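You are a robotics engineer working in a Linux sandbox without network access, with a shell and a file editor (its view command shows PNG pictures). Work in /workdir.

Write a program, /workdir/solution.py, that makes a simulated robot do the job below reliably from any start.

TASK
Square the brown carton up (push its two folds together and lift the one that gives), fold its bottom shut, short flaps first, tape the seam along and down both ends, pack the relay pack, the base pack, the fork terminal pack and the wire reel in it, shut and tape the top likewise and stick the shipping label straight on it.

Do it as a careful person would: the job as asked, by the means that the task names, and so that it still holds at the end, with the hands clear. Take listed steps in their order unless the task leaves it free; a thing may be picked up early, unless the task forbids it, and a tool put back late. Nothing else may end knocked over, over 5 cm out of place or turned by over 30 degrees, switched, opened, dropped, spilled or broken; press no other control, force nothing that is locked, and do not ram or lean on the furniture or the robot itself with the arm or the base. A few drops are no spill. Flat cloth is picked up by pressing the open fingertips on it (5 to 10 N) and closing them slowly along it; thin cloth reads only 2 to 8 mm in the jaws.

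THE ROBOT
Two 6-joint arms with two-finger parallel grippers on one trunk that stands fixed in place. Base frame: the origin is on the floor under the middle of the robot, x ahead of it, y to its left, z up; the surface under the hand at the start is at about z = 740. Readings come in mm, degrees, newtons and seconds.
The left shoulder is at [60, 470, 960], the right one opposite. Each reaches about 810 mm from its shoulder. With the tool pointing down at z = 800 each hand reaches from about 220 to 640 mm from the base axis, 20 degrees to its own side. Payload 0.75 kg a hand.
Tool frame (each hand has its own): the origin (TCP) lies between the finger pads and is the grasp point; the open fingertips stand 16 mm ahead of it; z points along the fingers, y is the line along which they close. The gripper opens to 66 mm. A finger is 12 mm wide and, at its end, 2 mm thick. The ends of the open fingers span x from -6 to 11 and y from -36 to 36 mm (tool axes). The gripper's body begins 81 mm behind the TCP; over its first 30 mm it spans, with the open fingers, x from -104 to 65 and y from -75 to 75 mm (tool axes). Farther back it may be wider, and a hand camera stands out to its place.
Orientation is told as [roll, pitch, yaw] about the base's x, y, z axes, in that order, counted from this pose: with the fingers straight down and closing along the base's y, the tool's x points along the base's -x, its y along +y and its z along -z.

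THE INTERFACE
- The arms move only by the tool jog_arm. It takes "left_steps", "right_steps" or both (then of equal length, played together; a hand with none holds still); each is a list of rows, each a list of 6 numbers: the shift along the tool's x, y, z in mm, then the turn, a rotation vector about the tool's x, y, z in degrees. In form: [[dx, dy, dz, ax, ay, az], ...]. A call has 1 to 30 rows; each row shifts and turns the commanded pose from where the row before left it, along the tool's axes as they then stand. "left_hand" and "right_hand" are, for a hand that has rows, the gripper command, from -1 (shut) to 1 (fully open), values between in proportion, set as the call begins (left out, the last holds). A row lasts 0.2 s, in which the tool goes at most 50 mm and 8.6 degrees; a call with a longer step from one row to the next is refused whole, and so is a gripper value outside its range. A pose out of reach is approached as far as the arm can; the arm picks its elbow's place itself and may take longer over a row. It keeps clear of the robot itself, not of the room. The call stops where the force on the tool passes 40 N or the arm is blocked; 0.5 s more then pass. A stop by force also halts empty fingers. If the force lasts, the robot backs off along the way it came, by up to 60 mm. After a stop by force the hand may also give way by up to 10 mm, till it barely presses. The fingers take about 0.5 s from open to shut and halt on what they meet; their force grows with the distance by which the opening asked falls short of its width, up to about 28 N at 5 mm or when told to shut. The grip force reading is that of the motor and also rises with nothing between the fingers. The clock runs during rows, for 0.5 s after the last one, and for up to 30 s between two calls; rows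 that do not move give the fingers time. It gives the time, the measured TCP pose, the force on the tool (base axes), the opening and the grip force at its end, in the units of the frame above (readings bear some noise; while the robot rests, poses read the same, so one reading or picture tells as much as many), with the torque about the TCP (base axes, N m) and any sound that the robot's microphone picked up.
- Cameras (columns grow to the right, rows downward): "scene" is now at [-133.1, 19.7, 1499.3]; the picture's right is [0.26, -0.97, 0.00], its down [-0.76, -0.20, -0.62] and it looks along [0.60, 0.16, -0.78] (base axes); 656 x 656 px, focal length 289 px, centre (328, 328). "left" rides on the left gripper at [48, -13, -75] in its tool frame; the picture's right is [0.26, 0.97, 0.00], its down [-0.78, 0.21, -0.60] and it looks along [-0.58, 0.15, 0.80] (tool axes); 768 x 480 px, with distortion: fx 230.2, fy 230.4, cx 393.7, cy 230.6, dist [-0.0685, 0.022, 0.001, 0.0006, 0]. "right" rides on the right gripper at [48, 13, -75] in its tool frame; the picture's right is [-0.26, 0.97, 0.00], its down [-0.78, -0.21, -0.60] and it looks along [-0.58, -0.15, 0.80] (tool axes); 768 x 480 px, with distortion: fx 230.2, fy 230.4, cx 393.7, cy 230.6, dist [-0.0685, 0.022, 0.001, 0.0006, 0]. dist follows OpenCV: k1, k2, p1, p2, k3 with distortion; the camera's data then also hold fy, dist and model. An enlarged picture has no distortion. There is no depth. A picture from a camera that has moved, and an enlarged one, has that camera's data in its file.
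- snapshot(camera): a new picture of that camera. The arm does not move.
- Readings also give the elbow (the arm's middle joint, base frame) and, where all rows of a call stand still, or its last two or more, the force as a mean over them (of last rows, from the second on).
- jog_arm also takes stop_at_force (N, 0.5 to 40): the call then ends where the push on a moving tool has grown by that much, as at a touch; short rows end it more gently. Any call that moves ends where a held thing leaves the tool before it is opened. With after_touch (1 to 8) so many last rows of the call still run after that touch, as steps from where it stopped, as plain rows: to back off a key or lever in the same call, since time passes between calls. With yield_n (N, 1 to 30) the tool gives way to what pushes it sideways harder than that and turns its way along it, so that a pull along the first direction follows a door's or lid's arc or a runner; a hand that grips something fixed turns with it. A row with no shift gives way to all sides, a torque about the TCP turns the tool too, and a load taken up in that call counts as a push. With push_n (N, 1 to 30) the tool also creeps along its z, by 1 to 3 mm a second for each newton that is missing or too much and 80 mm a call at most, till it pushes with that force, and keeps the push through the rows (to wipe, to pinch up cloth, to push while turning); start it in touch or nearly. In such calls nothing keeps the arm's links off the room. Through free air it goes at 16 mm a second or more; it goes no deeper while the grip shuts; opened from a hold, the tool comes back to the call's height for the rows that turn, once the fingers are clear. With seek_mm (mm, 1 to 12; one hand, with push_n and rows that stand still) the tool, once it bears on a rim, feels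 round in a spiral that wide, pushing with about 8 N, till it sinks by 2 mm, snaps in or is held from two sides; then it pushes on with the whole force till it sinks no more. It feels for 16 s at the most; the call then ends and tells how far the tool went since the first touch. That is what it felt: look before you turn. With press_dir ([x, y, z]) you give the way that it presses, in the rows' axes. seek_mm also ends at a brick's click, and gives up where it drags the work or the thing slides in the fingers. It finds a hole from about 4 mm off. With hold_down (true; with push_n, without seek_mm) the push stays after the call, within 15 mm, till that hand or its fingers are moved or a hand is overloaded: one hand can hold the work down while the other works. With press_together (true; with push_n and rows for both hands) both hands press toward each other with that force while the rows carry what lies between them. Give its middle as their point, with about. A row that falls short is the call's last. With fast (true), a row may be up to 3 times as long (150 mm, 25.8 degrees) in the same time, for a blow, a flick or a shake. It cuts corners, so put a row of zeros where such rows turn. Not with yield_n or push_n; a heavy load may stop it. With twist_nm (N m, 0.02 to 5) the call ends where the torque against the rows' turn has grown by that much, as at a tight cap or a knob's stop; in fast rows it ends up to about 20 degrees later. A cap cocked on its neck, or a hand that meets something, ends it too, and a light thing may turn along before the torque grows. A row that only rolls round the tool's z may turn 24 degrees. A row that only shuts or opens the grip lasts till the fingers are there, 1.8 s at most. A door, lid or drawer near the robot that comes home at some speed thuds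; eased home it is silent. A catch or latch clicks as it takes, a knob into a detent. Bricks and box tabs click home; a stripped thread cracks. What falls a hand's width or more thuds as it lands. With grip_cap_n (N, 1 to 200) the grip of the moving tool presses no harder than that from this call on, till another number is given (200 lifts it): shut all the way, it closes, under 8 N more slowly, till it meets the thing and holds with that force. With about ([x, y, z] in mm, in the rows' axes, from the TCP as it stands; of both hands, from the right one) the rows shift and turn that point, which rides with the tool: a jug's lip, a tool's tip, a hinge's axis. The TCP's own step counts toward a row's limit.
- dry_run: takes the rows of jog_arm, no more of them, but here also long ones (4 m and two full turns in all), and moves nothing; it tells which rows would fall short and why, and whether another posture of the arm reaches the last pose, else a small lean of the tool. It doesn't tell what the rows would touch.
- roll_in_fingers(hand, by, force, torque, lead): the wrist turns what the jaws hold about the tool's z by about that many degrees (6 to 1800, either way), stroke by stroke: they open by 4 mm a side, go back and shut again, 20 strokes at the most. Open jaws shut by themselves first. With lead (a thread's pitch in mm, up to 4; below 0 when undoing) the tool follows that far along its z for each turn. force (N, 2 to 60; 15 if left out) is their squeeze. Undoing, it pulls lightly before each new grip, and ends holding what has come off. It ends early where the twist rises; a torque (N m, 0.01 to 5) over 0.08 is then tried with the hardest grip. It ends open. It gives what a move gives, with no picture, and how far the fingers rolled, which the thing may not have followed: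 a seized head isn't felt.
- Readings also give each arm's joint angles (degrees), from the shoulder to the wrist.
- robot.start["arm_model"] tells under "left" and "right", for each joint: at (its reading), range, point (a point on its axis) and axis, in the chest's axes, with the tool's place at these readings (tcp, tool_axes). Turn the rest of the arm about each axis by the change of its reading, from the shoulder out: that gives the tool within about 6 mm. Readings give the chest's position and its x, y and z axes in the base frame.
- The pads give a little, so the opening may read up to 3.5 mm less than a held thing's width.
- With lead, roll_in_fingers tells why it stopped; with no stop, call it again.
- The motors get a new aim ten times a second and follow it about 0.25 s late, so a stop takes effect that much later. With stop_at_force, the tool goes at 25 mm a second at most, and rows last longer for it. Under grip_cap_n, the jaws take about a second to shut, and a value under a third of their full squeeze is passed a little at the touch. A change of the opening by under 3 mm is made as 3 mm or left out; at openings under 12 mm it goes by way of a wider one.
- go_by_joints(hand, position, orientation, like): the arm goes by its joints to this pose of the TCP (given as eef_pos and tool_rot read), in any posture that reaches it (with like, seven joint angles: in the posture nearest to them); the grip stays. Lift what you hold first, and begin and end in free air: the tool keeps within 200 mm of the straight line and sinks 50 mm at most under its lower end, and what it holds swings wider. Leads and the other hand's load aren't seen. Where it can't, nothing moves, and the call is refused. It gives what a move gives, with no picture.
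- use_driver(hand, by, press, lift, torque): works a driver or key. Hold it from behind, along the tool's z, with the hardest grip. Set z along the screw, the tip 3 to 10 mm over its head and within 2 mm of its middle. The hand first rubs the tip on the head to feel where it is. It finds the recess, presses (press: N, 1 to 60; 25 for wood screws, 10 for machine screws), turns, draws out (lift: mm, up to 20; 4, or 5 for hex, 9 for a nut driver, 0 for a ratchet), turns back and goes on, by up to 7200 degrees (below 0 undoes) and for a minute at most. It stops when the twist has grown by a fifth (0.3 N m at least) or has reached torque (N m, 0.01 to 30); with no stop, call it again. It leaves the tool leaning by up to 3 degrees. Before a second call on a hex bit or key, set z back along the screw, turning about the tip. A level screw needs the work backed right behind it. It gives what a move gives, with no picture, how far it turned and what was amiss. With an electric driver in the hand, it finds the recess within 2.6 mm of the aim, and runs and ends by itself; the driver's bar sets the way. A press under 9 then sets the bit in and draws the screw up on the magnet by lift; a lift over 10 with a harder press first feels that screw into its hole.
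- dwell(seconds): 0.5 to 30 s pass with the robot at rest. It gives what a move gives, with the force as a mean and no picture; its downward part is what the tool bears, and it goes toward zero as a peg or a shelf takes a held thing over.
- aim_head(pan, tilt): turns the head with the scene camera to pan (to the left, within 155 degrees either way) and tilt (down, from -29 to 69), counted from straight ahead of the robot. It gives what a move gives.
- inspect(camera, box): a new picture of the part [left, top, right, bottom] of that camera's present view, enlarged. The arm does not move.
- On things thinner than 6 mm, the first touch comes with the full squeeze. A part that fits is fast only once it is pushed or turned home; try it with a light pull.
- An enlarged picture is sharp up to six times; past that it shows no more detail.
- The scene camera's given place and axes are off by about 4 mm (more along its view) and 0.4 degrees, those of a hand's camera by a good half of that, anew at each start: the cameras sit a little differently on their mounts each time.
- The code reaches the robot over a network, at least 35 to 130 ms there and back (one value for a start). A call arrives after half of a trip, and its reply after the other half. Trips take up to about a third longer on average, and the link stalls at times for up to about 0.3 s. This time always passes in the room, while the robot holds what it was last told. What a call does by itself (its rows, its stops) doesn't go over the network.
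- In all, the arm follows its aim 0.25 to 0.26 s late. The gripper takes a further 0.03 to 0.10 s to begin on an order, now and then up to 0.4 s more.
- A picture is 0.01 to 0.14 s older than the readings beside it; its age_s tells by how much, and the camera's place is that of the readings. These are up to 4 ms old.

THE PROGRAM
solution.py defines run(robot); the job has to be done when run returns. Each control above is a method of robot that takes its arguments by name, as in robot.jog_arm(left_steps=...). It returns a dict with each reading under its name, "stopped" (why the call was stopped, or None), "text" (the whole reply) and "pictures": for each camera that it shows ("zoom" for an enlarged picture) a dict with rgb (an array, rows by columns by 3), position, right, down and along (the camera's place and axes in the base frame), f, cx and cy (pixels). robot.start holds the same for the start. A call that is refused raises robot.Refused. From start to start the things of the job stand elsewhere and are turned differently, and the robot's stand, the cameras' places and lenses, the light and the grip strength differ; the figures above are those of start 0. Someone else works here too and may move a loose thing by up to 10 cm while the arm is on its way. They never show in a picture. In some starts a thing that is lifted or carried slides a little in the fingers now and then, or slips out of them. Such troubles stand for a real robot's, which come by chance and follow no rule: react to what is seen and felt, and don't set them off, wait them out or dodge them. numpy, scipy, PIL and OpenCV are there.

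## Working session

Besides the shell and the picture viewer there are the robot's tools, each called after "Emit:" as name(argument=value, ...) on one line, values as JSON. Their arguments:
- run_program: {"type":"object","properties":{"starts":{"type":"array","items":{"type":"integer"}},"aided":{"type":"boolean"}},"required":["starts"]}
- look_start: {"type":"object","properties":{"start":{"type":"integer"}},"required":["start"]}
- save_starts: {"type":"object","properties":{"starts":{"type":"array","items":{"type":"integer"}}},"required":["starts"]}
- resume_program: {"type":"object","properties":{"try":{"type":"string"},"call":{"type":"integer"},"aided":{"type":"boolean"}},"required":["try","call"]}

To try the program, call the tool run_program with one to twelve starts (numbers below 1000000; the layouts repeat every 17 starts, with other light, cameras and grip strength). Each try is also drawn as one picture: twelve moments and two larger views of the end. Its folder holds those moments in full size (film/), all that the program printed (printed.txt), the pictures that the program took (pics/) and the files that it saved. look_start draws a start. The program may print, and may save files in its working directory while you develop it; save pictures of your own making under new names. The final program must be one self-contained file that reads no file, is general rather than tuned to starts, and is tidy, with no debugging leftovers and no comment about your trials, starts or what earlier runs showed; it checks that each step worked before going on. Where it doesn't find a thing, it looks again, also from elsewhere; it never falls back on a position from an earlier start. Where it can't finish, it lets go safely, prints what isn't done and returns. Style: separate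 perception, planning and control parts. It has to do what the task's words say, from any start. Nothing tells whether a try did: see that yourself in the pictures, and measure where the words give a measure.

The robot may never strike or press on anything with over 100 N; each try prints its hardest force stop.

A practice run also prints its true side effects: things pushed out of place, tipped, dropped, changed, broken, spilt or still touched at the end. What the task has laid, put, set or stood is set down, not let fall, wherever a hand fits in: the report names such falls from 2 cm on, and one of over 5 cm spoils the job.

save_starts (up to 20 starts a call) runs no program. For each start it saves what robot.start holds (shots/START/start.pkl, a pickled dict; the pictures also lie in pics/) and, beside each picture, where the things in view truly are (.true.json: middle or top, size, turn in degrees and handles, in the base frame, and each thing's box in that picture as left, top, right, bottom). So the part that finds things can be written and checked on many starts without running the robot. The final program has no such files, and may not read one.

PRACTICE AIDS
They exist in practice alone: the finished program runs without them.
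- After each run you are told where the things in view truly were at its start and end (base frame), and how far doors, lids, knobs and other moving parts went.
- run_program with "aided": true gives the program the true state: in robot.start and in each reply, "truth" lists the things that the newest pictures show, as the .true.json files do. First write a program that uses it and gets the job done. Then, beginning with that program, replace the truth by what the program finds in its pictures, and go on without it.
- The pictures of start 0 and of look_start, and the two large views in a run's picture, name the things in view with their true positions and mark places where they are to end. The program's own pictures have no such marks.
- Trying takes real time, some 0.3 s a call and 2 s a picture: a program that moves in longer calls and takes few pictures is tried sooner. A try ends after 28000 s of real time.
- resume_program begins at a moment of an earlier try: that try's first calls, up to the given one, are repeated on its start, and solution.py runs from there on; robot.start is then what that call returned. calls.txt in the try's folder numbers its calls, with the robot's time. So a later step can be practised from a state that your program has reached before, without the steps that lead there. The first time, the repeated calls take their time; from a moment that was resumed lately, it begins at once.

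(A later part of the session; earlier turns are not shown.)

```bash
cd /workdir; cat src/60_job.py
```

```text
# ----------------------------------------------------------------------------------------------
# The job
# ----------------------------------------------------------------------------------------------

class Job:
    """Each step looks, returns True if its work is seen to be done, and otherwise makes one attempt at it."""

    def __init__(self, link):
        self.robot = Robot(link)
        self.eyes = Eyes(self.robot)
        self.bench = self.label = self.gun = self.gun_home = self.hold = self.sleeve = self.carton = None
        self.items = {}
        self.attempt = 0
        self.is_far_end_taped = False

    def steps(self):
        return [("looking over the table", self.look_over_table, 3),
                ("making room for the carton", self.make_room, 16),
                ("drawing the carton to the middle", self.draw_carton_in, 7),
                ("squaring the carton up", self.square_up, 6),
                ("standing the carton up", self.stand_carton_up, 4),
                *self.sealing_steps("bottom"),
                ("turning the carton over", self.turn_over, 4),
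                ("spreading the top flaps", self.spread_flaps, 5),
                *((f"packing the {name}", functools.partial(self.pack, name), 8) for name in PACKING),
                *self.sealing_steps("top"),
                ("sticking the label on", self.stick_label, 4),
                ("pressing the label down", self.press_label, 3)]

    def sealing_steps(self, end):
        return [(f"placing the carton to shut its {end}", self.place_for_sealing, 5),
                (f"folding the short {end} flaps", self.fold_short_flaps, 5),
                (f"folding the long {end} flaps", self.fold_long_flaps, 4),
                (f"taping the {end}", self.tape, 12)]

    def persist(self, step, attempts):
        reason = Setback("it did not come out right")
        for attempt in range(attempts):
            self.attempt = attempt
            try:
                if step():
                    return
            except Setback as setback:
                reason = setback
                self.back_off()
        raise reason

    def back_off(self):
        self.robot.let_go(TABLE + 280)

    def is_placed(self, pose, goal):
        return is_near(pose, goal, 10 + 3 * self.attempt, 4 + 2 * self.attempt)

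    @property
    def fixed(self):
        return fixtures(self.bench, self.label, self.gun)

    @property
    def obstacles(self):
        return self.fixed + list(self.items.values())

    def look_over_table(self):
        robot, eyes = self.robot, self.eyes
        robot.lift(SIDE, TABLE + 260)
        robot.park()
        robot.start_cameras()
        sleeve = eyes.sleeve()
        self.calibrate_on(sleeve.pose, eyes.bench(sleeve))
        self.sleeve, self.gun, self.label = eyes.sleeve(), eyes.lying_gun(), eyes.fed_label()
        self.bench, self.gun_home = eyes.bench(self.sleeve), self.gun
        self.items = {name: eyes.item(name, self.gun) for name in ITEMS}
        return True

    def calibrate_on(self, flat, bench):
        robot = self.robot
        region = place(flat, block((-190, 190), (-330, 180), (0,)))
        scene, sightings = robot.look("scene", region), []
        for hand, arm in robot.arms.items():
            for joints in viewing_postures(hand, robot.mounts[hand], region.mean(0), 7):
                robot.swing(hand, route_between(hand, arm.goal, joints, TABLE + 160))
                robot.wait(0.5)
                sightings.append((hand, arm.joints, robot.look(hand, region)))
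            robot.park(hand)
        fit, mounts, offsets = calibrate(scene, spot_of(flat), sightings, robot.mounts, bench.near)
        require(fit, "flat carton", 0.4, 0.88 - 0.05 * self.attempt)
        robot.adopt_calibration(mounts, offsets, sightings)

    def find_item(self, name):
        """Looks for an item and tells whether it is where it was thought to be."""
        before = self.items[name].pose
        self.items[name] = self.eyes.item(name, self.gun, self.carton, before)
        return is_same_place(ITEMS[name], self.items[name].pose, before, 3)

    def take_item(self, name, hand, grasp, onward, above, waiting=TABLE + 85):
        robot = self.robot
        way = way_in(grasp)
        robot.approach({hand: way + onward}, above)
        robot.move({hand: [raised(way[0], waiting)]}, FAST, {hand: 66})
        robot.settle(hand)
        if not self.eyes.is_item_at(name, self.carton, self.items[name].pose, hand):
            raise Setback(f"the {name} was moved")
        self.straddle(hand, grasp)
        robot.take(hand, name, self.items[name].size[1], squeeze=9)

    def straddle(self, hand, grasp):
        """Where a finger lands on top of an item, the hand tries again a little to either side."""
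        for aside in (0, 6, -6):
            way = way_in(grasp @ shift(y=aside))
            self.robot.move({hand: way}, SLOW)
            if self.robot.arms[hand].pose[2, 3] < grasp[2, 3] + 11:
                return
            self.robot.move({hand: way[:1]}, SLOW)
        raise Setback("the fingers do not go down around an item")

    def make_room(self):
        robot = self.robot
        flat = Thing(self.sleeve.pose @ shift(y=-75), (254, 372, 12))
        for name in sorted(self.items, key=lambda name: -self.items[name].pose[1, 3]):
            others = [thing for other, thing in self.items.items() if other != name]
            if not plan_setting_aside(self.items[name], self.bench, others, self.fixed + [flat]):
                continue
            self.find_item(name)
            plan = plan_setting_aside(self.items[name], self.bench, others, self.fixed + [flat])
            if plan:
                hand, grasp, path = plan
                robot.park(other_hand(hand))
                self.take_item(name, hand, grasp, path, TABLE + 120)
                robot.move({hand: path[:-2]})
                robot.move({hand: path[-2:]}, SLOW)
                robot.grip({hand: 66})
                robot.move({hand: [path[-1] @ shift(z=-35), raised(path[-1] @ shift(z=-45), TABLE + 130)]})
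                self.items[name] = Thing(on_table(*path[-1][:2, 3], 0), self.items[name].size)
                self.find_item(name)
                return False
        robot.park()
        return all([self.find_item(name) for name in self.items])

    def draw_carton_in(self):
        robot = self.robot
        self.sleeve = self.eyes.sleeve(self.sleeve)
        goal = squaring_place(self.bench, self.obstacles)
        if is_near(self.sleeve.pose, goal, 8 + 2 * self.attempt, 2 + self.attempt):
            return True
        way = dragging_way(self.sleeve.pose, dragging_goal(self.sleeve.pose, goal, self.obstacles), self.obstacles)
        paths = dragging_paths(way)
        robot.approach(paths, TABLE + 120)
        robot.move(part_of(paths, 0, 1), grip=dict.fromkeys(paths, 66))
        errors = {hand: robot.feel_down(hand, path[1].pose[2, 3]) for hand, path in paths.items()}
        robot.move(part_of(corrected(paths, errors), 1), SLOW)
        robot.lift(paths, TABLE + 150)
        self.sleeve = self.sleeve._replace(pose=way[-1])
        return False

    def square_up(self):
        self.sleeve = self.eyes.sleeve(self.sleeve)
        if self.sleeve.rise > 74:
            return True
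        if self.attempt:
            self.persist(self.draw_carton_in, 7)
        self.lift_fold(self.sleeve)
        self.sleeve = self.eyes.sleeve(self.sleeve._replace(rise=35))
        if self.sleeve.rise < 20:
            raise Setback("the fold did not stay up")
        self.bend_past_square(self.sleeve)
        return False

    def lift_fold(self, sleeve):
        """Fingertips that bear hard on the table would stick there, so its height is felt first."""
        robot = self.robot
        closing, ajar = closing_in_paths(sleeve), Sleeve(sleeve.pose, max(AJAR, sleeve.rise))
        lifting, flat = lifting_paths(*ajar), closing_in_paths(Sleeve(sleeve.pose, FLAT_RISE))
        robot.approach({hand: flat[hand][:1] + closing[hand] + lifting[hand] for hand in SIDE}, TABLE + 190)
        robot.move(part_of(flat, 0, 1), grip=dict.fromkeys(SIDE, 50))
        robot.settle(*SIDE)
        errors = {hand: robot.feel_down(hand, path[-1].pose[2, 3]) for hand, path in flat.items()}
        closing, lifting = corrected(closing, errors), corrected(lifting, errors)
        robot.move(part_of(closing, 0, 1), SLOW)
        robot.settle(*SIDE)
        robot.move(closing, CREEP)
        for push in (17, 23, 29):
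            robot.move(corrected(by_hand([pushing_folds(*ajar, push)]), errors), CREEP)
            if has_given(self.eyes.close_up(ajar.pose, sleeve_shape(ajar.rise), 50), ajar):
                break
        else:
            robot.move({hand: path[:1:-1] for hand, path in closing.items()}, CREEP)
            raise Setback("neither fold gives")
        robot.move(lifting, 6)
        robot.wait(12)
        robot.move({"left": [Press(lifting["left"][-1].pose, -3 * Z)],
                    "right": [shift(*sleeve.pose[:3, 1] * -130) @ robot.arms["right"].aim]}, 10)

    def bend_past_square(self, sleeve):
        """Card springs back, so the walls are held well past upright until their creases have set."""
        robot, left = self.robot, self.robot.arms["left"]
        rising = [astride_fold(*sleeve) @ shift(z=-45), astride_fold(*sleeve), *raising_path(*sleeve, 96)]
        robot.lift(["right"], TABLE + 170)
        robot.approach({"right": rising + raising_path(sleeve.pose, 96, WALL_OVERBEND)}, TABLE + 170)
        robot.move({"right": rising[:1]}, grip={"right": 26})
        for _ in range(3):
            robot.move({"right": rising}, SLOW)
            sleeve = self.eyes.sleeve(sleeve._replace(rise=90))
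            rising = raising_path(*sleeve, 99)[-1:]
            if sleeve.rise > 87:
                break
        robot.move({"left": [shift(0, out, up) @ left.aim for out, up in ((20, 15), (25, 70), (140, 190))]})
        robot.move({"right": raising_path(sleeve.pose, 99, WALL_OVERBEND)}, 10)
        robot.wait(CREASE_SECONDS)
        robot.move({"right": [*(astride_fold(sleeve.pose, rise, 149) for rise in steps(WALL_OVERBEND, 80, 10)),
                              astride_fold(sleeve.pose, 60, 240)]}, 10)
        self.sleeve = sleeve._replace(rise=85)

    def see_carton(self):
        self.carton = self.eyes.carton(self.carton)
        return self.carton

    def carry_between_hands(self, paths, goal):
        robot = self.robot
        coming, carrying, going = paths
        robot.approach({hand: coming[hand] + carrying[hand] for hand in SIDE}, TABLE + 200)
        robot.move(coming, grip=dict.fromkeys(SIDE, 66))
        robot.settle(*SIDE)
        robot.move(carrying, 12)
        self.carton = goal
        robot.move(going, 12)

    def carry_by_flaps(self, goal, hold_seconds=0.5):
        robot = self.robot
        paths = carrying_paths(self.carton, goal)
        above = self.carton.rim[2, 3] + 100
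        robot.lift(SIDE, above)
        robot.approach(paths, above)
        robot.move(part_of(paths, 0, 1), grip=dict.fromkeys(SIDE, 55))
        robot.move(part_of(paths, 1, 2), 12)
        robot.grip(dict.fromkeys(SIDE, 0), 15)
        if not all(1 < arm.opening < 9 for arm in robot.arms.values()):
            raise Setback("a long flap is not between the fingers")
        robot.move(part_of(paths, 2, -1), 10)
        self.carton = self.carton._replace(pose=goal.pose)
        robot.wait(hold_seconds)
        robot.grip(dict.fromkeys(SIDE, 55))
        robot.move(part_of(paths, -1))
        robot.lift(SIDE, above)
        robot.park()

    def stand_carton_up(self):
        with contextlib.suppress(Setback):
            if self.carton and np.abs(self.see_carton().flaps).max() < 30:
                return True
        self.persist(self.square_up, 4)
        goal = Carton(standing_place(self.bench, self.obstacles), False, OPEN)
        self.carry_between_hands(standing_up_paths(self.sleeve, goal), goal)
        return False

    def place_for_sealing(self):
        carton = self.see_carton()
        goal = carton._replace(pose=sealing_place(carton, self.bench, self.obstacles, self.label))
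        if self.is_placed(carton.pose, goal.pose):
            return True
        self.carry_by_flaps(goal)
        return False

    def fold_short_flaps(self):
        if min(self.see_carton().short_flaps) > 84 - 4 * self.attempt:
            return True
        self.bend_short_flaps()
        return False

    def bend_short_flaps(self):
        robot, carton = self.robot, self.carton
        paths = short_flap_paths(carton.rim)
        above = carton.rim[2, 3] + 100
        robot.approach(paths, above)
        robot.move(part_of(paths, 0, 2), grip=dict.fromkeys(SIDE, 60))
        robot.move(part_of(paths, 2), SLOW)
        robot.grip(dict.fromkeys(SIDE, 21), 12)
        robot.wait(CREASE_SECONDS)
        near, far = (CREASE_SHARE * short_flap_bend(carton.rim, arm.pose, arm.opening) for arm in robot.arms.values())
        self.carton = carton.with_short_flaps(far, near)
        robot.grip(dict.fromkeys(SIDE, 60))
        robot.lift(SIDE, above)
        robot.park()

    def fold_long_flaps(self):
        """The flaps would spring up again, so the left hand stays on them. A raised short flap can jam them."""
        if self.attempt and self.see_carton().long_flaps[0] < 30:
            self.persist(self.place_for_sealing, 5)
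            self.bend_short_flaps()
        robot, carton = self.robot, self.see_carton()
        above = carton.rim[2, 3] + 85
        if min(carton.long_flaps) < 70:
            paths = long_flap_paths(carton)
            robot.approach({**paths, "left": paths["left"] + holding_path(carton.rim)}, above)
            robot.move(part_of(paths, 0, 2), grip=dict.fromkeys(SIDE, 66))
            robot.move(part_of(paths, 2), SLOW)
            self.carton = carton.with_long_flaps(CREASED, CREASED)
            robot.wait(CREASE_SECONDS)
            robot.move({"left": holding_path(carton.rim)[:1], "right": [Press(paths["right"][-1].pose, -8 * Z)]}, 12)
            carton = self.eyes.carton(carton._replace(flaps=(90, CREASED, 90, 90)))
        else:
            robot.approach({"left": holding_path(carton.rim)}, above)
        holding = holding_path(carton.rim)
        robot.move({"left": holding[:2]}, grip={"left": 50})
        robot.settle("left")
        robot.move({"left": holding[2:]}, SLOW)
        robot.lift(["right"], above)
        robot.park("right")
        carton = self.eyes.carton(carton._replace(flaps=SHUT))
        if min(carton.long_flaps) < 70:
            raise Setback("the long flaps are not held down")
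        self.carton = carton
        return True

    def tape(self):
        robot, aside = self.robot, (0, 3, 6, -4, 9, -8)[self.attempt % 6]
        if not robot.arms["left"].force.any():
            carton = self.see_carton()
            if self.is_far_end_taped and not tape_gaps(self.eyes.view_of(carton), carton):
                self.gun, self.is_far_end_taped = self.eyes.lying_gun(self.gun), False
                return True
            self.persist(self.fold_long_flaps, 3)
        self.take_gun()
        for _ in range(2):
            self.show_gun(place(gun_beside(self.carton), ROLLER))
            self.adopt_hold(self.seen_hold())
            if is_near(self.hold, GUN_HANGING, 10, 6):
                break
        self.run_tape(aside)
        robot.put_back("right")
        robot.lift(["right"], TABLE + 150)
        robot.park("right")
        return False

    def take_gun(self):
        robot, arm = self.robot, self.robot.arms["right"]
        self.gun = gun = self.eyes.lying_gun(self.gun)
        grasp = gun @ GUN_TAKEN
        robot.swing("right", route_between("right", arm.goal, postures("right", shift(z=110) @ grasp)[0], TABLE + 120))
        robot.move({"right": [shift(z=60) @ grasp]}, grip={"right": 55})
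        robot.settle("right")
        self.gun = self.eyes.lying_gun(gun)
        if not is_near(gun, self.gun, 8, 6):
            raise Setback("the tape gun was moved")
        error = shift(z=robot.feel_down("right", TABLE + 1))
        robot.move({"right": [error @ grasp]}, SLOW)
        robot.settle("right")
        robot.take("right", "tape gun", GUN_WIDTH, 14, 5)
        self.adopt_hold(GUN_HANGING)
        robot.move({"right": [shift(z=110) @ grasp]}, SLOW)
        robot.grip({"right": 0})
        if abs(arm.opening - GUN_WIDTH) > 5:
            raise Setback("the tape gun has turned in the fingers")
        robot.move({"right": [shift(z=190) @ grasp]})
        self.gun = self.gun_home
        arm.taken_at = nearest_posture("right", error @ self.gun @ shift(-GUN_CREEP) @ GUN_TAKEN, arm.taken_at)

    def adopt_hold(self, hold):
        arm = self.robot.arms["right"]
        self.hold = hold
        arm.load, arm.contact = (GUN_WEIGHT, place(inverse(hold), 20 * X)), place(inverse(hold), ROLLER)

    def seen_hold(self):
        """The gun turns in the fingers under its weight and when it is pressed."""
        arm = self.robot.arms["right"]
        rough = arm.pose @ inverse(self.hold)
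        return inverse(fit_held_gun(self.eyes.close_up(rough, GUN_WITH_TAPE, 45), rough)) @ arm.pose

    def show_gun(self, roller):
        self.robot.sweep("right", postures("right", showing_gun(roller, self.robot.mounts["scene"]) @ self.hold)[0])

    def roller_drift(self):
        """How far the roller has sunk, and swung to the left, from its place in the hold, as seen over the far end."""
        self.show_gun(over_far_end(self.carton.rim))
        with contextlib.suppress(Setback):
            sunk, _, right = place(self.hold @ inverse(self.seen_hold()), ROLLER) - ROLLER
            return sunk - ROLLER_OVERSEEN, -right
        return 0, 0

    def run_tape(self, aside):
        """A gun that has slid in the fingers lays no tape, so it is then taken back to be gripped anew."""
        robot, rim = self.robot, self.carton.rim
        beside = shift(z=rim[2, 3] + 70 - TABLE - 200) @ gun_beside(self.carton) @ self.hold
        robot.move({"right": [beside]})
        is_laid = length(self.roller_drift()) < 14 + 4 * self.attempt and self.lay_strip(aside)
        robot.sweep("right", postures("right", beside)[0])
        if not is_laid:
            raise Setback("no tape was laid on the seam")

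    def lay_strip(self, aside):
        """Tape is heard to rip off the roll as it is laid, and to snap where the strip ends."""
        robot, rim = self.robot, self.carton.rim
        far_end = tape_strokes(rim, self.hold, aside)["far end"]
        robot.sweep("right", postures("right", far_end.coming[0])[0])
        heard = self.roll(far_end).split("snap")[-1]
        sunk, stray = self.roller_drift()
        self.adopt_hold(shift(-sunk) @ self.hold)
        strokes = tape_strokes(rim, self.hold, aside, stray)
        robot.sweep("right", postures("right", strokes["first stretch"].coming[0])[1])
        heard_on_top = self.roll(strokes["first stretch"])
        if "rip" not in heard_on_top:
            robot.move({"right": strokes["first stretch"].coming})
            self.show_gun(over_far_end(rim))
            return False
        self.is_far_end_taped |= "rip" in heard and "snap" not in heard_on_top
        robot.move({"left": steadying_path(rim)}, 12)
        self.roll(strokes["second stretch"])
        self.roll(strokes["near end"])
        robot.lift(["left"], rim[2, 3] + 70)
        robot.park("left")
        robot.move({"right": [rolling_gun(rim, x, 70, 58) @ self.hold for x in (-HALF_LENGTH - 20, 40)]})
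        return True

    def roll(self, stroke):
        """The right hand follows as the gun gives in its fingers, and the left one takes up the push on a wall.

        It does not follow downward: the gun's own weight presses enough, and more would only twist it out of line.
        """
        robot, (left, right) = self.robot, self.robot.arms.values()
        if stroke.coming:
            robot.move({"right": stroke.coming}, 12)
            robot.settle("right", tolerance=3)
        (start, push), (end, _) = stroke.rolling
        resting, bracing = (Press(left.aim, left.force - share * push * (1, 1, 0)) for share in (0, 1))
        heard = robot.move({"right": [Press(start, push)], "left": [bracing]}, 6)
        ahead, aside, up = stroke.give * np.clip((right.free_aim() - right.aim)[:3, 3] @ push / length(push), -15, 15)
        given = shift(ahead, aside, max(up, 0))
        heard += robot.move({"right": [Press(given @ start, push), Press(given @ end, push)]}, 6)
        if stroke.going:
            heard += robot.move({"right": stroke.going, "left": [resting]}, 6)
        return heard

    def turn_over(self):
        if not self.carton.is_upright:
            goal = Carton(packing_place(self.bench, self.fixed, self.items), True, OPEN)
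            self.carry_between_hands(turning_over_paths(self.see_carton(), goal), goal)
            self.robot.lift(SIDE, TABLE + 210)
        return bool(self.see_carton())

    def spread_flaps(self):
        carton = self.see_carton()
        goal = carton._replace(pose=packing_place(self.bench, self.fixed, self.items))
        if self.is_placed(carton.pose, goal.pose):
            goal = carton
            if max(carton.long_flaps) < -30:
                return True
        self.carry_by_flaps(goal.with_long_flaps(FLAP_SPREAD, FLAP_SPREAD), CREASE_SECONDS)
        self.carton = goal.with_long_flaps(FLAP_SPREAD * CREASE_SHARE, FLAP_SPREAD * CREASE_SHARE)
        return False

    def is_packed(self, name):
        carton, berth = self.see_carton(), PACKING[name]
        try:
            self.find_item(name)
        except Setback:
            if share_in_carton(self.eyes.view_of(carton), ITEMS[name], carton) > berth.least_share:
                return True
            raise
        pose, slack = self.items[name].pose, berth.slack + self.attempt ** 3 / 8
        return carton.holds(pose) and abs(carton.local(pose)[0] - berth.position[0]) < slack

    def pack(self, name):
        if self.is_packed(name):
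            del self.items[name]
            return True
        robot, carton, thing = self.robot, self.carton, self.items[name]
        grasp, path = plan_packing(name, thing, carton, [other for other in self.obstacles if other is not thing])
        above = TABLE + OVER_FLAPS
        self.take_item(name, "left", grasp, path, above, above if carton.holds(thing.pose) else TABLE + 85)
        robot.move({"left": path[:-4]})
        robot.settle("left", tolerance=2)
        robot.move({"left": path[-4:]}, SLOW)
        if not is_near(robot.arms["left"].pose, path[-1].pose, 26, 15):
            raise Setback(f"the {name} does not go down into the carton")
        robot.grip({"left": min(66, thing.size[1] + 8)})
        self.items[name] = Thing(carton.pose @ shift(*PACKING[name].position) @ rz(90), thing.size)
        over = lowering_path(name, thing, carton)[0]
        robot.move({"left": [path[-1].pose @ shift(z=-45)]}, SLOW)
        robot.move({"left": [over, shift(y=200) @ over]}, FAST)
        robot.park()
        return False

    def stick_label(self):
        robot = self.robot
        self.label = self.eyes.fed_label(self.label)
        peeling, laying = peeling_path(self.label), laying_path(self.see_carton())
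        robot.approach({"left": peeling + laying}, TABLE + 150)
        robot.move({"left": peeling[:2]}, grip={"left": 40})
        robot.settle("left")
        robot.move({"left": peeling[2:3]}, 6)
        robot.take("left", "label", 0, 10)
        robot.move({"left": peeling[3:]}, 6)
        robot.move({"left": laying[:2]})
        if self.eyes.is_label_fed(self.label):
            robot.grip({"left": 40})
            raise Setback("the label has stayed on its feeder")
        robot.settle("left")
        robot.move({"left": laying[2:-2]}, CREEP)
        robot.grip({"left": 8})
        robot.move({"left": laying[-2:]}, 6)
        robot.lift(["left"], TABLE + 180)
        robot.park()
        return True

    def press_label(self):
        robot, carton = self.robot, self.see_carton()
        path = dabbing_path(fit_stuck_label(self.eyes.view_of(carton), carton))
        robot.approach({"left": path}, TABLE + 170)
        robot.move({"left": path[:1]}, grip={"left": 56})
        robot.move({"left": path}, 6)
        robot.lift(["left"], TABLE + 180)
        robot.park()
        carton = self.see_carton()
        if not is_near(fit_stuck_label(self.eyes.view_of(carton), carton), carton.rim @ LABEL_PLACE, 45, 8):
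            raise Setback("the label does not lie straight")
        return True
```

```bash
cd /workdir; sed -n 520,720p runs/132_start286/calls.txt | cut -c1-170
```

```text
520 1155.6 s inspect
521 1157.5 s jog_arm
522 1158.8 s jog_arm
523 1160.0 s jog_arm
524 1163.7 s jog_arm
525 1166.3 s jog_arm
526 1168.2 s go_by_joints
527 1170.0 s go_by_joints
528 1170.0 s inspect
529 1170.2 s inspect
530 1172.3 s go_by_joints
531 1174.0 s jog_arm
532 1174.1 s inspect
533 1177.1 s jog_arm
534 1178.4 s jog_arm
535 1179.8 s jog_arm
536 1181.1 s jog_arm
537 1182.5 s jog_arm
538 1184.2 s jog_arm
539 1187.8 s jog_arm
540 1192.0 s jog_arm
541 1193.3 s jog_arm
542 1195.5 s jog_arm
543 1202.1 s jog_arm
544 1207.0 s jog_arm
545 1207.1 s inspect
546 1209.1 s jog_arm
547 1209.1 s inspect
548 1210.7 s jog_arm
549 1214.5 s jog_arm
550 1214.5 s inspect
551 1217.2 s jog_arm
552 1220.1 s jog_arm
553 1222.5 s jog_arm
554 1223.8 s jog_arm
555 1227.4 s jog_arm
556 1229.2 s go_by_joints
557 1231.4 s go_by_joints
558 1232.8 s jog_arm
559 1234.7 s jog_arm
560 1236.3 s go_by_joints
561 1238.6 s go_by_joints
562 1238.6 s inspect
563 1239.3 s inspect
564 1241.7 s go_by_joints
565 1243.6 s go_by_joints
566 1246.2 s jog_arm
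567 1252.5 s jog_arm
568 1271.1 s dwell
569 1273.7 s jog_arm
570 1273.7 s inspect
571 1275.6 s jog_arm
572 1276.7 s jog_arm
573 1280.5 s jog_arm
574 1283.0 s jog_arm
575 1285.0 s go_by_joints
576 1286.9 s go_by_joints
577 1286.9 s inspect
578 1287.1 s inspect
579 1287.2 s inspect
580 1287.4 s inspect
581 1288.6 s aim_head
582 1288.7 s snapshot
583 1288.7 s inspect
584 1288.8 s inspect
585 1289.0 s inspect
586 1290.2 s aim_head
587 1290.3 s snapshot
588 1292.1 s jog_arm
589 1293.2 s jog_arm
590 1297.2 s jog_arm
591 1299.0 s go_by_joints
592 1301.2 s go_by_joints
593 1301.3 s inspect
594 1302.1 s inspect
595 1304.5 s go_by_joints
596 1306.5 s go_by_joints
597 1309.0 s jog_arm
598 1315.2 s jog_arm
599 1333.7 s dwell
600 1336.3 s jog_arm
601 1336.3 s inspect
602 1338.3 s jog_arm
603 1342.0 s jog_arm
604 1344.6 s jog_arm
605 1346.6 s go_by_joints
606 1348.5 s go_by_joints
607 1348.5 s inspect
608 1348.7 s inspect
609 1348.8 s inspect
610 1349.0 s inspect
611 1350.2 s aim_head
612 1350.3 s snapshot
613 1350.3 s inspect
614 1350.4 s inspect
615 1350.6 s inspect
616 1351.9 s aim_head
617 1351.9 s snapshot
618 1353.7 s jog_arm
619 1354.9 s jog_arm
620 1358.8 s jog_arm
621 1360.6 s go_by_joints
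622 1362.8 s go_by_joints
623 1362.9 s inspect
624 1363.7 s inspect
625 1366.1 s go_by_joints
626 1368.1 s go_by_joints
627 1370.7 s jog_arm
628 1377.1 s jog_arm
629 1395.6 s dwell
630 1398.2 s jog_arm
631 1398.2 s inspect
632 1400.2 s jog_arm
633 1403.9 s jog_arm
634 1406.5 s jog_arm
635 1408.5 s go_by_joints
636 1410.5 s go_by_joints
637 1410.5 s inspect
638 1410.7 s inspect
639 1410.8 s inspect
640 1411.0 s inspect
641 1412.2 s aim_head
642 1412.3 s snapshot
643 1412.3 s inspect
644 1412.4 s inspect
645 1412.6 s inspect
646 1413.9 s aim_head
647 1413.9 s snapshot
648 1415.7 s jog_arm
649 1416.9 s jog_arm
650 1420.8 s jog_arm
651 1422.6 s go_by_joints
652 1424.8 s go_by_joints
653 1424.9 s inspect
654 1425.7 s inspect
655 1428.1 s go_by_joints
656 1430.2 s go_by_joints
657 1432.8 s jog_arm
658 1439.2 s jog_arm
659 1457.8 s dwell
660 1460.3 s jog_arm
661 1460.4 s inspect
662 1462.4 s jog_arm
663 1463.5 s jog_arm
664 1467.3 s jog_arm
665 1469.8 s jog_arm
666 1471.9 s go_by_joints
667 1473.8 s go_by_joints
668 1473.9 s inspect
669 1474.1 s inspect
670 1474.2 s inspect
671 1474.4 s inspect
672 1475.6 s aim_head
673 1475.7 s snapshot
674 1475.7 s inspect
675 1475.9 s inspect
676 1476.1 s inspect
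677 1477.3 s aim_head
678 1477.4 s snapshot
679 1479.2 s jog_arm
680 1480.3 s jog_arm
681 1484.5 s jog_arm
682 1486.2 s go_by_joints
683 1488.5 s go_by_joints
684 1488.5 s inspect
685 1489.3 s inspect
686 1491.7 s go_by_joints
687 1493.8 s go_by_joints
688 1496.5 s jog_arm
689 1502.7 s jog_arm
690 1521.2 s dwell
691 1523.8 s jog_arm
692 1523.9 s inspect
693 1525.8 s jog_arm
694 1526.9 s jog_arm
695 1530.7 s jog_arm
696 1533.2 s jog_arm
697 1535.3 s go_by_joints
698 1537.3 s go_by_joints
699 1537.3 s inspect
700 1537.5 s inspect
701 1537.7 s inspect
702 1537.9 s inspect
703 1539.1 s aim_head
704 1539.1 s snapshot
705 1539.2 s inspect
706 1539.3 s inspect
707 1539.5 s inspect
708 1540.7 s aim_head
709 1540.8 s snapshot
710 1542.6 s jog_arm
711 1543.7 s jog_arm
712 1547.7 s jog_arm
713 1549.4 s go_by_joints
714 1551.6 s go_by_joints
715 1551.7 s inspect
716 1552.5 s inspect
717 1554.9 s go_by_joints
718 1557.1 s go_by_joints
719 1559.6 s jog_arm
720 1565.8 s jog_arm
```

```bash
cd /workdir; cat src/50_control.py src/55_eyes.py src/90_run.py
```

```text
# ----------------------------------------------------------------------------------------------
# Control
# ----------------------------------------------------------------------------------------------

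FRICTION_LAG = np.array([0.2, 0.22, 0.17, 0.12, 0.11, 0.28])
LAG_PER_TORQUE = 0.067
SAG_PER_TORQUE = np.array([0, 0.161, 0.148, 0.39, 0.43, 0])
JOINT_YIELD = np.degrees(1 / np.array([60, 250, 220, 25, 37, 12]))
PARKED = np.array([-8.0, -25, 105, 0, 85, 0])
HEAD_PAN, HEAD_TILT = -8, 54
FAST, BRISK, SLOW, CREEP = 35, 18, 8, 4


class Arm:
    """What is known of one arm: where it is meant to be, what it was told, and how its readings err."""

    def __init__(self, hand, reading):
        self.hand = hand
        self.offset = np.zeros(6)
        self.trim = np.zeros(6)
        self.contact = np.zeros(3)
        self.load = (0, np.zeros(3))
        self.taken_at = None
        self.update(reading)
        self.adopt_reading()

    def update(self, reading):
        turn = Rotation.from_euler("xyz", reading[f"{self.hand}_tool_rot"], degrees=True).as_matrix()
        self.tcp = make_pose(reading[f"{self.hand}_eef_pos"], turn) @ ry(180)
        self.read_joints = np.delete(reading[f"{self.hand}_joint angles"], 2)
        self.opening = reading[f"{self.hand}_opening"]

    def adopt_reading(self):
        self.goal, self.force, self.sent, self.fallen_short = self.joints, np.zeros(3), self.stopped_command(), 0

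    def stopped_command(self):
        """A stop leaves the arm where it is, with a command that still makes up for its sag."""
        return self.command(self.joints - self.trim, np.zeros(3), 0)

    def unload(self):
        self.contact, self.load, self.taken_at = np.zeros(3), (0, np.zeros(3)), None

    @property
    def is_holding(self):
        return self.taken_at is not None

    @property
    def joints(self):
        return self.read_joints + self.offset

    @property
    def pose(self):
        return hand_pose(self.hand, self.joints)

    @property
    def aim(self):
        return hand_pose(self.hand, self.goal)

    def free_aim(self):
        """The aim, moved along the force to where the hand was held up."""
        way = self.force / max(length(self.force), 1e-9)
        return shift(*way * (way @ (place(self.pose, self.contact) - place(self.aim, self.contact)))) @ self.aim

    def shortfall(self):
        return length(place(self.pose, self.contact) - place(self.free_aim(), self.contact))

    def command(self, joints, force, direction):
        """The TCP pose to ask for, so that the soft joints get to their angles and press with a force."""
        give = JOINT_YIELD * (lever_arms(self.hand, joints, self.contact) @ force
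                              + lever_arms(self.hand, joints, self.load[1]) @ Z * self.load[0])
        weight = weight_torques(self.hand, joints)
        lag = (FRICTION_LAG + LAG_PER_TORQUE * np.abs(weight)) * direction
        asked = joints - self.offset + self.trim + give + lag - SAG_PER_TORQUE * weight
        return hand_pose(self.hand, asked) @ inverse(TIPS_FROM_TCP)

    def commands(self, track, start):
        """The TCP poses for a track of joint angles and forces, ending at rest."""
        poses, direction = [], np.zeros(6)
        for joints, force in track:
            direction = np.clip(direction + (joints - start) / 0.12, -1, 1)
            poses.append(self.command(joints, force, direction))
            start = joints
        return poses + [poses[-1], self.command(*track[-1], 0)]


class Robot:
    """Moves the hands to true poses and takes pictures with true camera poses."""

    def __init__(self, link):
        self.link = link
        self.arms = {hand: Arm(hand, link.start) for hand in SIDE}
        self.lenses = {}
        self.mounts = {}

    def call(self, tool, **arguments):
        reply = getattr(self.link, tool)(**arguments)
        if "left_eef_pos" in reply:
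            for arm in self.arms.values():
                arm.update(reply)
        return reply

    def wait(self, seconds):
        self.call("dwell", seconds=seconds)

    def start_cameras(self):
        self.call("aim_head", pan=HEAD_PAN, tilt=HEAD_TILT)
        for name in ("scene", "left", "right"):
            picture = self.call("snapshot", camera=name)["pictures"][name]
            carrier = self.arms[name].tcp @ TIPS_FROM_TCP if name in SIDE else np.eye(4)
            self.mounts[name] = inverse(carrier) @ camera_pose(picture)
            self.lenses[name] = View(picture, camera_pose(picture))
        self.lenses["scene"].cast = self.lenses["scene"].table_colours()

    def adopt_calibration(self, mounts, offsets, sightings):
        self.mounts = mounts
        for hand, arm in self.arms.items():
            arm.offset, arm.goal = arm.offset + offsets[hand], arm.goal + offsets[hand]
            self.lenses[hand].cast = np.median([view.table_colours() for name, _, view in sightings if name == hand], 0)

    def aim_head(self, pan, tilt):
        lens = self.lenses["scene"]
        correction = inverse(lens.camera) @ self.mounts["scene"]
        self.call("aim_head", pan=pan, tilt=tilt)
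        lens.camera = camera_pose(self.call("snapshot", camera="scene")["pictures"]["scene"])
        self.mounts["scene"] = lens.camera @ correction

    @contextlib.contextmanager
    def head_turned(self):
        self.aim_head(HEAD_PAN + 10, HEAD_TILT + 10)
        try:
            yield
        finally:
            self.aim_head(HEAD_PAN, HEAD_TILT)

    def look(self, name, points):
        """An enlarged view, by one camera, of the region that some points span."""
        camera = (self.arms[name].pose if name in SIDE else np.eye(4)) @ self.mounts[name]
        lens = self.lenses[name]
        pixels = lens.pixels(np.reshape(points, (-1, 3)), camera)
        size = np.array(lens.rgb.shape[1::-1])
        low = np.clip(pixels.min(0), 0, size - 60)
        high = np.clip(pixels.max(0), low + 60, size)
        reply = self.call("inspect", camera=name, box=[int(edge) for edge in (*low, *high)])
        return View(reply["pictures"]["zoom"], camera, lens.cast)

    def follow(self, tracks, grip=None, starts=None, **options):
        """Plays tracks of equal length and returns what was heard on the way."""
        poses = {hand: self.arms[hand].commands(track, starts[hand] if starts else self.arms[hand].goal)
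                 for hand, track in tracks.items()}
        for hand, width in (grip or {}).items():
            options[f"{hand}_hand"] = width / 33 - 1
            if width:
                self.arms[hand].unload()
        heard = ""
        while any(poses.values()):
            poses = split_long_rows({hand: [self.arms[hand].sent, *path] for hand, path in poses.items()})
            rows = {f"{hand}_steps": [step_between(*pair).tolist() for pair in itertools.pairwise(path[:31])]
                    for hand, path in poses.items()}
            reply = self.call("jog_arm", **rows, **options)
            short = re.search(r"out of reach.*?row (\d+)", reply["text"])
            played = int(short[1]) if short else 30
            for hand, path in poses.items():
                self.arms[hand].sent = path[:played + 1][-1]
            played = min(played, self.check_reply(reply, tracks))
            poses = {hand: path[played + 1:] for hand, path in poses.items()}
            heard += "".join(line for line in reply["text"].splitlines() if line.startswith("heard"))
        for hand, track in tracks.items():
            self.arms[hand].goal, self.arms[hand].force = track[-1]
        return heard

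    def check_reply(self, reply, moved):
        """How many rows were played. Card that slides out of open fingers stops a call too, but does no harm."""
        stop = reply["stopped"] or ""
        slid_out = re.search(r"row (\d+).*held thing left", stop)
        if slid_out and not any(self.arms[hand].is_holding for hand in moved):
            for arm in self.arms.values():
                arm.sent = arm.stopped_command()
            return int(slid_out[1]) - 1
        shortfalls = re.findall(r"(left|right) hand out of.*?short by ([\d.]+) mm and ([\d.]+)", reply["text"])
        for hand, *shortfall in shortfalls:
            self.arms[hand].fallen_short += max(map(float, shortfall))
        if stop or any(self.arms[hand].fallen_short > 8 for hand in moved):
            for hand in SIDE if stop else moved:
                self.arms[hand].adopt_reading()
                if slid_out:
                    self.arms[hand].unload()
            if not stop:
                raise OutOfReach("a hand did not get along its way")
            raise Setback("something slipped from the fingers" if slid_out else "a hand was stopped on its way")
        return 30

    def move(self, paths, speed=BRISK, grip=None):
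        """Moves hands together in straight lines through their waypoints, by `speed` mm a row."""
        starts = {hand: (self.arms[hand].goal, self.arms[hand].force) for hand in paths}
        return self.follow(straight_tracks(starts, paths, speed), grip)

    def sweep(self, hand, joints):
        """Takes a loaded hand gently to another posture, with its point of contact on a straight line."""
        arm = self.arms[hand]
        try:
            self.follow(sweeping_track(hand, arm.goal, joints, arm.contact))
        except OutOfReach:
            for between, _ in sweeping_track(hand, arm.goal, joints, arm.contact)[hand][3:-3:4]:
                with contextlib.suppress(OutOfReach):
                    self.swing(hand, [between], splits=0)
            self.swing(hand, [joints])
        if np.abs(arm.joints - arm.goal).max() > 40:
            arm.adopt_reading()
            raise Setback(f"the {hand} wrist did not turn as planned")

    def leave(self, paths, speed=BRISK, grip=None):
        """Moves hands off what they pressed on, dropping the trim that the load called for."""
        for hand in paths:
            self.arms[hand].trim = np.zeros(6)
        self.move(paths, speed, grip)

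    def swing(self, hand, route, splits=2):
        """Moves a hand through sets of joint angles, in smaller steps where a step is refused."""
        arm = self.arms[hand]
        for joints in route:
            arm.trim, arm.force = np.zeros(6), np.zeros(3)
            tcp = arm.command(joints, arm.force, 0)
            turn = Rotation.from_matrix((tcp @ ry(180))[:3, :3]).as_euler("xyz", degrees=True)
            try:
                reply = self.call("go_by_joints", hand=hand, position=tcp[:3, 3].tolist(), orientation=turn.tolist(),
                                  like=np.insert(joints - arm.offset, 2, 0).tolist())
            except self.link.Refused as refusal:
                if not splits:
                    raise OutOfReach(f"the {hand} arm cannot take up its posture") from refusal
                self.swing(hand, [(arm.goal + joints) / 2, joints], splits - 1)
            else:
                arm.goal, arm.sent, arm.fallen_short = joints, tcp, 0
                self.check_reply(reply, [hand])

    def settle(self, *hands, tolerance=1.5):
        """Trims away what hands have fallen short by, but not along the way in which they press."""
        for _ in range(4):
            arms = [arm for arm in map(self.arms.get, hands) if arm.shortfall() > tolerance]
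            if not arms:
                return
            for arm in arms:
                wanted = nearest_posture(arm.hand, arm.free_aim(), arm.goal)
                arm.trim = np.clip(arm.trim + 0.7 * (wanted - arm.joints), -4, 4)
            self.follow({arm.hand: [(arm.goal, arm.force)] for arm in arms},
                        starts={arm.hand: arm.joints for arm in arms})

    def feel_down(self, hand, height):
        """Lowers the fingertips by small steps onto something, and tells how far above its height they read."""
        arm = self.arms[hand]
        for above in range(4, -21, -4):
            self.move({hand: [shift(z=height + above - arm.aim[2, 3]) @ arm.aim]}, SLOW)
            if arm.pose[2, 3] - arm.aim[2, 3] > 3.5:
                return arm.pose[2, 3] - height
        raise Setback(f"the {hand} hand feels nothing under it")

    def grip(self, widths, squeeze=200):
        tracks = {hand: [(self.arms[hand].goal, self.arms[hand].force)] * (2 if squeeze > 30 else 7)
                  for hand in widths}
        self.follow(tracks, widths, grip_cap_n=squeeze)

    def take(self, hand, what, width, squeeze=200, tolerance=8):
        self.grip({hand: 0}, squeeze)
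        if abs(self.arms[hand].opening - width) > tolerance:
            raise Setback(f"the {what} is not between the fingers")
        self.arms[hand].taken_at = self.arms[hand].goal

    def approach(self, paths, above):
        """Swings hands to over the start of their paths, in postures that suit the whole of them."""
        for hand, path in paths.items():
            joints = best_posture(hand, [raised(pose_of(path[0]), above), *path])
            self.swing(hand, route_between(hand, self.arms[hand].goal, joints, above))

    def lift(self, hands, above, speed=BRISK):
        self.move({hand: [raised(self.arms[hand].aim, above)] for hand in hands}, speed)

    def park(self, *hands):
        """Swings raised hands out of the scene camera's way."""
        for hand in hands or SIDE:
            if length(self.arms[hand].goal - PARKED) > 12:
                self.swing(hand, route_by_parking(self.arms[hand].goal, PARKED))

    def put_back(self, hand):
        """Takes what a hand holds over the carton's height and sets it down where it was taken from."""
        arm = self.arms[hand]
        taken = hand_pose(hand, arm.taken_at)
        if not is_near(arm.aim, shift(z=arm.aim[2, 3] - taken[2, 3]) @ taken, 10, 10):
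            clear = TABLE + OVER_FLAPS + length(arm.contact) / 4
            with contextlib.suppress(OutOfReach):
                self.leave({hand: [shift(z=max(1, clear - place(arm.aim, arm.contact)[2])) @ arm.aim]})
            self.sweep(hand, nearest_posture(hand, shift(z=OVER_FLAPS - 15) @ taken, arm.taken_at))
            self.move({hand: [shift(z=110) @ taken]})
        self.move({hand: [shift(z=2) @ taken]}, SLOW)
        arm.unload()
        self.move({hand: [shift(z=-2) @ taken]}, SLOW)
        self.grip({hand: min(66, arm.opening + 34)})
        self.move({hand: [taken @ shift(z=-45)]})

    def let_go(self, above):
        """Puts back what is held, draws the hands off and parks them, as far as each of these can be done."""
        for hand, arm in self.arms.items():
            for _ in range(2):
                with contextlib.suppress(Setback):
                    if arm.is_holding:
                        self.put_back(hand)
        for hand, arm in self.arms.items():
            for back, up in ((25, 10), (0, 30), (50, 0)):
                with contextlib.suppress(Setback):
                    if lowest_point(arm.aim) < above and not arm.is_holding:
                        self.grip({hand: min(66, arm.opening + 20)})
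                        clear = shift(z=up) @ arm.aim @ shift(z=-back)
                        self.leave({hand: [clear, raised(clear, above)]})
                    self.park(hand)
                    break


class Eyes:
    """Takes the pictures in which things are found, and looks again from elsewhere where one is missed."""

    WHOLE_TABLE = block((200, 760), (-820, 520), (TABLE,))

    def __init__(self, robot):
        self.robot = robot
        self.near_edge = 0

    def overview(self):
        return self.robot.look("scene", self.WHOLE_TABLE)

    def close_up(self, pose, shape, margin, camera="scene"):
        points = place(pose, np.reshape(shape, (-1, 3)))
        return self.robot.look(camera, points[:, None] + block((-margin, margin), (-margin, margin), (0,)))

    def find(self, fit, spot, expected):
        """Fits a thing where it is expected, else where it is spotted, at last with the head turned."""
        def look():
            if expected is not None:
                with contextlib.suppress(Setback):
                    return fit(expected)
            return fit(spot(self.overview()))

        with contextlib.suppress(Setback):
            return look()
        with self.robot.head_turned():
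            return look()

    def item_near(self, name, carton, pose, camera="scene"):
        around = carton if carton and carton.holds(pose) else None
        return fit_item(self.close_up(pose, 20 * Z, 85, camera), ITEMS[name], pose, around)

    def item(self, name, gun, carton=None, expected=None):
        known = shape_of(*place(gun, GUN), *(carton.bodies() if carton else ()))
        return self.find(functools.partial(self.item_near, name, carton),
                         lambda view: spot_item(view, ITEMS[name], known), expected)

    def is_item_at(self, name, carton, pose, hand):
        """A hand over an item may hide it from the scene camera, but then sees it with its own."""
        for camera, slack in (("scene", 3), (hand, 12)):
            with contextlib.suppress(Setback):
                if is_same_place(ITEMS[name], self.item_near(name, carton, pose, camera).pose, pose, slack):
                    return True
        return False

    def fed_label(self, expected=None):
        return self.find(lambda pose: fit_fed_label(self.close_up(pose, FEEDER, 55), pose), spot_feeder, expected)

    def lying_gun(self, expected=None):
        return self.find(lambda pose: fit_lying_gun(self.close_up(pose, GUN, 50), pose), spot_gun, expected)

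    def sleeve(self, expected=None):
        def fit(rough):
            return fit_sleeve(self.close_up(rough.pose, sleeve_shape(rough.rise), 60), rough, self.near_edge)

        return self.find(fit, lambda view: spot_sleeve(view, self.near_edge), expected)

    def bench(self, sleeve):
        bench = find_bench(self.overview(), place(sleeve.pose, FLAT_CARTON))
        self.near_edge = bench.near
        return bench

    def view_of(self, carton):
        return self.close_up(np.eye(4), carton.bodies(), 60)

    def carton(self, expected):
        return self.find(lambda rough: fit_carton(self.view_of(rough), rough, self.near_edge),
                         lambda view: spot_carton(view, expected, self.near_edge), expected)

    def is_label_fed(self, label):
        spots = place(label, block(range(0, 50, 2), range(-30, 31, 2), (FEEDER_HEIGHT,)))
        return colour_share(self.close_up(label, FEEDER, 55), "white", spots) > 0.4


def run(robot):
    job = Job(robot)
    remaining = job.steps()
    while remaining:
        name, step, attempts = remaining[0]
        try:
            job.persist(step, attempts)
        except Setback as setback:
            print(f"Stopped while {name}: {setback}. Not done: {', '.join(entry[0] for entry in remaining)}.")
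            break
        remaining.pop(0)
    job.back_off()
```

```bash
cd /workdir; sed -n 420,520p runs/132_start286/calls.txt | tr '\n' ';' | cut -c1-3000; echo; ls runs/132_start286/pics | grep png | tr '\n' ' '
```

```text
420 909.0 s go_by_joints;421 909.0 s inspect;422 909.1 s inspect;423 909.2 s inspect;424 909.4 s inspect;425 912.4 s go_by_joints;426 914.4 s jog_arm;427 915.5 s jog_arm;428 916.6 s jog_arm;429 916.7 s inspect;430 919.9 s jog_arm;431 923.0 s jog_arm;432 929.6 s jog_arm;433 931.5 s jog_arm;434 932.7 s jog_arm;435 935.9 s jog_arm;436 937.4 s jog_arm;437 939.9 s jog_arm;438 943.2 s jog_arm;439 945.0 s go_by_joints;440 946.3 s go_by_joints;441 946.4 s inspect;442 946.5 s inspect;443 946.6 s inspect;444 948.6 s jog_arm;445 950.3 s go_by_joints;446 951.9 s go_by_joints;447 953.7 s jog_arm;448 955.9 s jog_arm;449 960.2 s jog_arm;450 965.4 s jog_arm;451 966.4 s dwell;452 968.2 s jog_arm;453 970.3 s jog_arm;454 972.1 s jog_arm;455 973.9 s go_by_joints;456 975.5 s go_by_joints;457 977.2 s go_by_joints;458 979.1 s go_by_joints;459 979.1 s inspect;460 979.8 s inspect;461 982.2 s go_by_joints;462 984.0 s go_by_joints;463 986.0 s jog_arm;464 991.0 s jog_arm;465 994.9 s jog_arm;466 1013.5 s dwell;467 1015.0 s jog_arm;468 1017.8 s jog_arm;469 1020.0 s go_by_joints;470 1021.4 s go_by_joints;471 1023.1 s go_by_joints;472 1024.2 s go_by_joints;473 1024.2 s inspect;474 1024.4 s inspect;475 1026.7 s go_by_joints;476 1028.5 s go_by_joints;477 1032.0 s jog_arm;478 1038.6 s jog_arm;479 1045.2 s jog_arm;480 1046.7 s jog_arm;481 1065.2 s dwell;482 1067.8 s jog_arm;483 1067.8 s inspect;484 1069.7 s jog_arm;485 1073.4 s jog_arm;486 1076.0 s jog_arm;487 1077.9 s go_by_joints;488 1079.6 s go_by_joints;489 1079.7 s inspect;490 1079.8 s inspect;491 1081.6 s go_by_joints;492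 1083.3 s jog_arm;493 1083.4 s inspect;494 1086.4 s jog_arm;495 1087.8 s jog_arm;496 1089.1 s jog_arm;497 1090.5 s jog_arm;498 1091.8 s jog_arm;499 1093.5 s jog_arm;500 1097.1 s jog_arm;501 1101.3 s jog_arm;502 1102.6 s jog_arm;503 1104.4 s jog_arm;504 1106.0 s jog_arm;505 1109.5 s jog_arm;506 1111.3 s go_by_joints;507 1113.6 s go_by_joints;508 1114.9 s jog_arm;509 1117.5 s jog_arm;510 1119.0 s go_by_joints;511 1120.7 s go_by_joints;512 1120.7 s inspect;513 1121.3 s inspect;514 1123.7 s go_by_joints;515 1125.5 s go_by_joints;516 1128.1 s jog_arm;517 1134.5 s jog_arm;518 1153.0 s dwell;519 1155.6 s jog_arm;520 1155.6 s inspect;

000_left.png 000_right.png 000_scene.png 008_scene.png 009_left.png 010_right.png 011_zoom.png 012_zoom.png 013_zoom.png 014_zoom.png 017_zoom.png 021_zoom.png 025_zoom.png 031_zoom.png 035_zoom.png 039_zoom.png 045_zoom.png 052_zoom.png 056_zoom.png 060_zoom.png 063_zoom.png 070_zoom.png 074_zoom.png 077_zoom.png 081_zoom.png 083_zoom.png 084_zoom.png 085_zoom.png 086_zoom.png 087_zoom.png 088_zoom.png 089_zoom.png 090_zoom.png 091_zoom.png 092_zoom.png 093_zoom.png 094_zoom.png 095_zoom.png 096_zoom.png 097_zoom.png 101_zoom.png 110_zoom.png 111_zoom.png 119_zoom.png 128_zoom.png 129_zoom.png 134_zoom.png 143_zoom.png 144_zoom.png 150_zoom.png 151_zoom.png 160_zoom.png 163_zoom.png 164_zoom.png 165_zoom.png 166_zoom.png 167_zoom.png 176_zoom.png 184_zoom.png 196_zoom.png 197_zoom.png 221_zoom.png 227_zoom.png 236_zoom.png 243_zoom.png 244_zoom.png 257_zoom.png 258_zoom.png 281_zoom.png 282_zoom.png 298_zoom.png 299_zoom.png 308_zoom.png 315_zoom.png 316_zoom.png 320_zoom.png 335_zoom.png 337_zoom.png 340_zoom.png 349_zoom.png 382_zoom.png 383_zoom.png 384_zoom.png 385_zoom.png 397_zoom.png 398_zoom.png 419_zoom.png 420_zoom.png 421_zoom.png 424_zoom.png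 436_zoom.png 437_zoom.png 438_zoom.png 439_zoom.png 443_zoom.png 457_zoom.png 458_zoom.png 459_zoom.png 460_zoom.png 463_zoom.png 475_zoom.png 476_zoom.png 477_zoom.png 478_zoom.png 483_zoom.png 495_zoom.png 496_zoom.png 497_zoom.png 514_zoom.png 515_zoom.png 529_zoom.png 530_zoom.png 540_zoom.png 546_zoom.png 547_zoom.png 550_zoom.png 569_zoom.png 570_zoom.png 578_zoom.png 586_zoom.png 587_zoom.png 590_zoom.png 604_zoom.png 606_zoom.png 609_zoom.png 621_zoom.png 622_zoom.png 630_zoom.png 637_zoom.png 638_zoom.png 639_zoom.png 640_zoom.png 642_scene.png 643_zoom.png 644_zoom.png 645_zoom.png 647_scene.png 653_zoom.png 654_zoom.png 661_zoom.png 667_zoom.png 668_zoom.png 669_zoom.png 670_zoom.png 672_scene.png 673_zoom.png 674_zoom.png 675_zoom.png 677_scene.png 683_zoom.png 684_zoom.png 691_zoom.png 697_zoom.png 698_zoom.png 699_zoom.png 700_zoom.png 702_scene.png 703_zoom.png 704_zoom.png 705_zoom.png 707_scene.png 713_zoom.png 714_zoom.png 721_zoom.png 728_zoom.png 729_zoom.png 730_zoom.png 731_zoom.png 733_scene.png 734_zoom.png 735_zoom.png 736_zoom.png 738_scene.png 744_zoom.png 745_zoom.png 752_zoom.png 759_zoom.png 760_zoom.png 761_zoom.png 762_zoom.png 764_scene.png 765_zoom.png 766_zoom.png 767_zoom.png 769_scene.png 775_zoom.png 776_zoom.png 783_zoom.png 790_zoom.png 791_zoom.png 792_zoom.png 793_zoom.png 795_scene.png 796_zoom.png 797_zoom.png 798_zoom.png 800_scene.png 806_zoom.png 807_zoom.png 814_zoom.png 820_zoom.png 821_zoom.png 822_zoom.png 823_zoom.png 825_scene.png 826_zoom.png 827_zoom.png 828_zoom.png 830_scene.png 836_zoom.png 837_zoom.png 844_zoom.png 851_zoom.png 852_zoom.png 853_zoom.png 854_zoom.png 856_scene.png 857_zoom.png 858_zoom.png 859_zoom.png 861_scene.png 867_zoom.png 868_zoom.png 875_zoom.png 883_zoom.png 884_zoom.png 885_zoom.png 886_zoom.png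 888_scene.png 889_zoom.png 890_zoom.png 891_zoom.png 893_scene.png 899_zoom.png 900_zoom.png 907_zoom.png 913_zoom.png 914_zoom.png 915_zoom.png 916_zoom.png 918_scene.png 919_zoom.png 920_zoom.png 921_zoom.png 923_scene.png 
```

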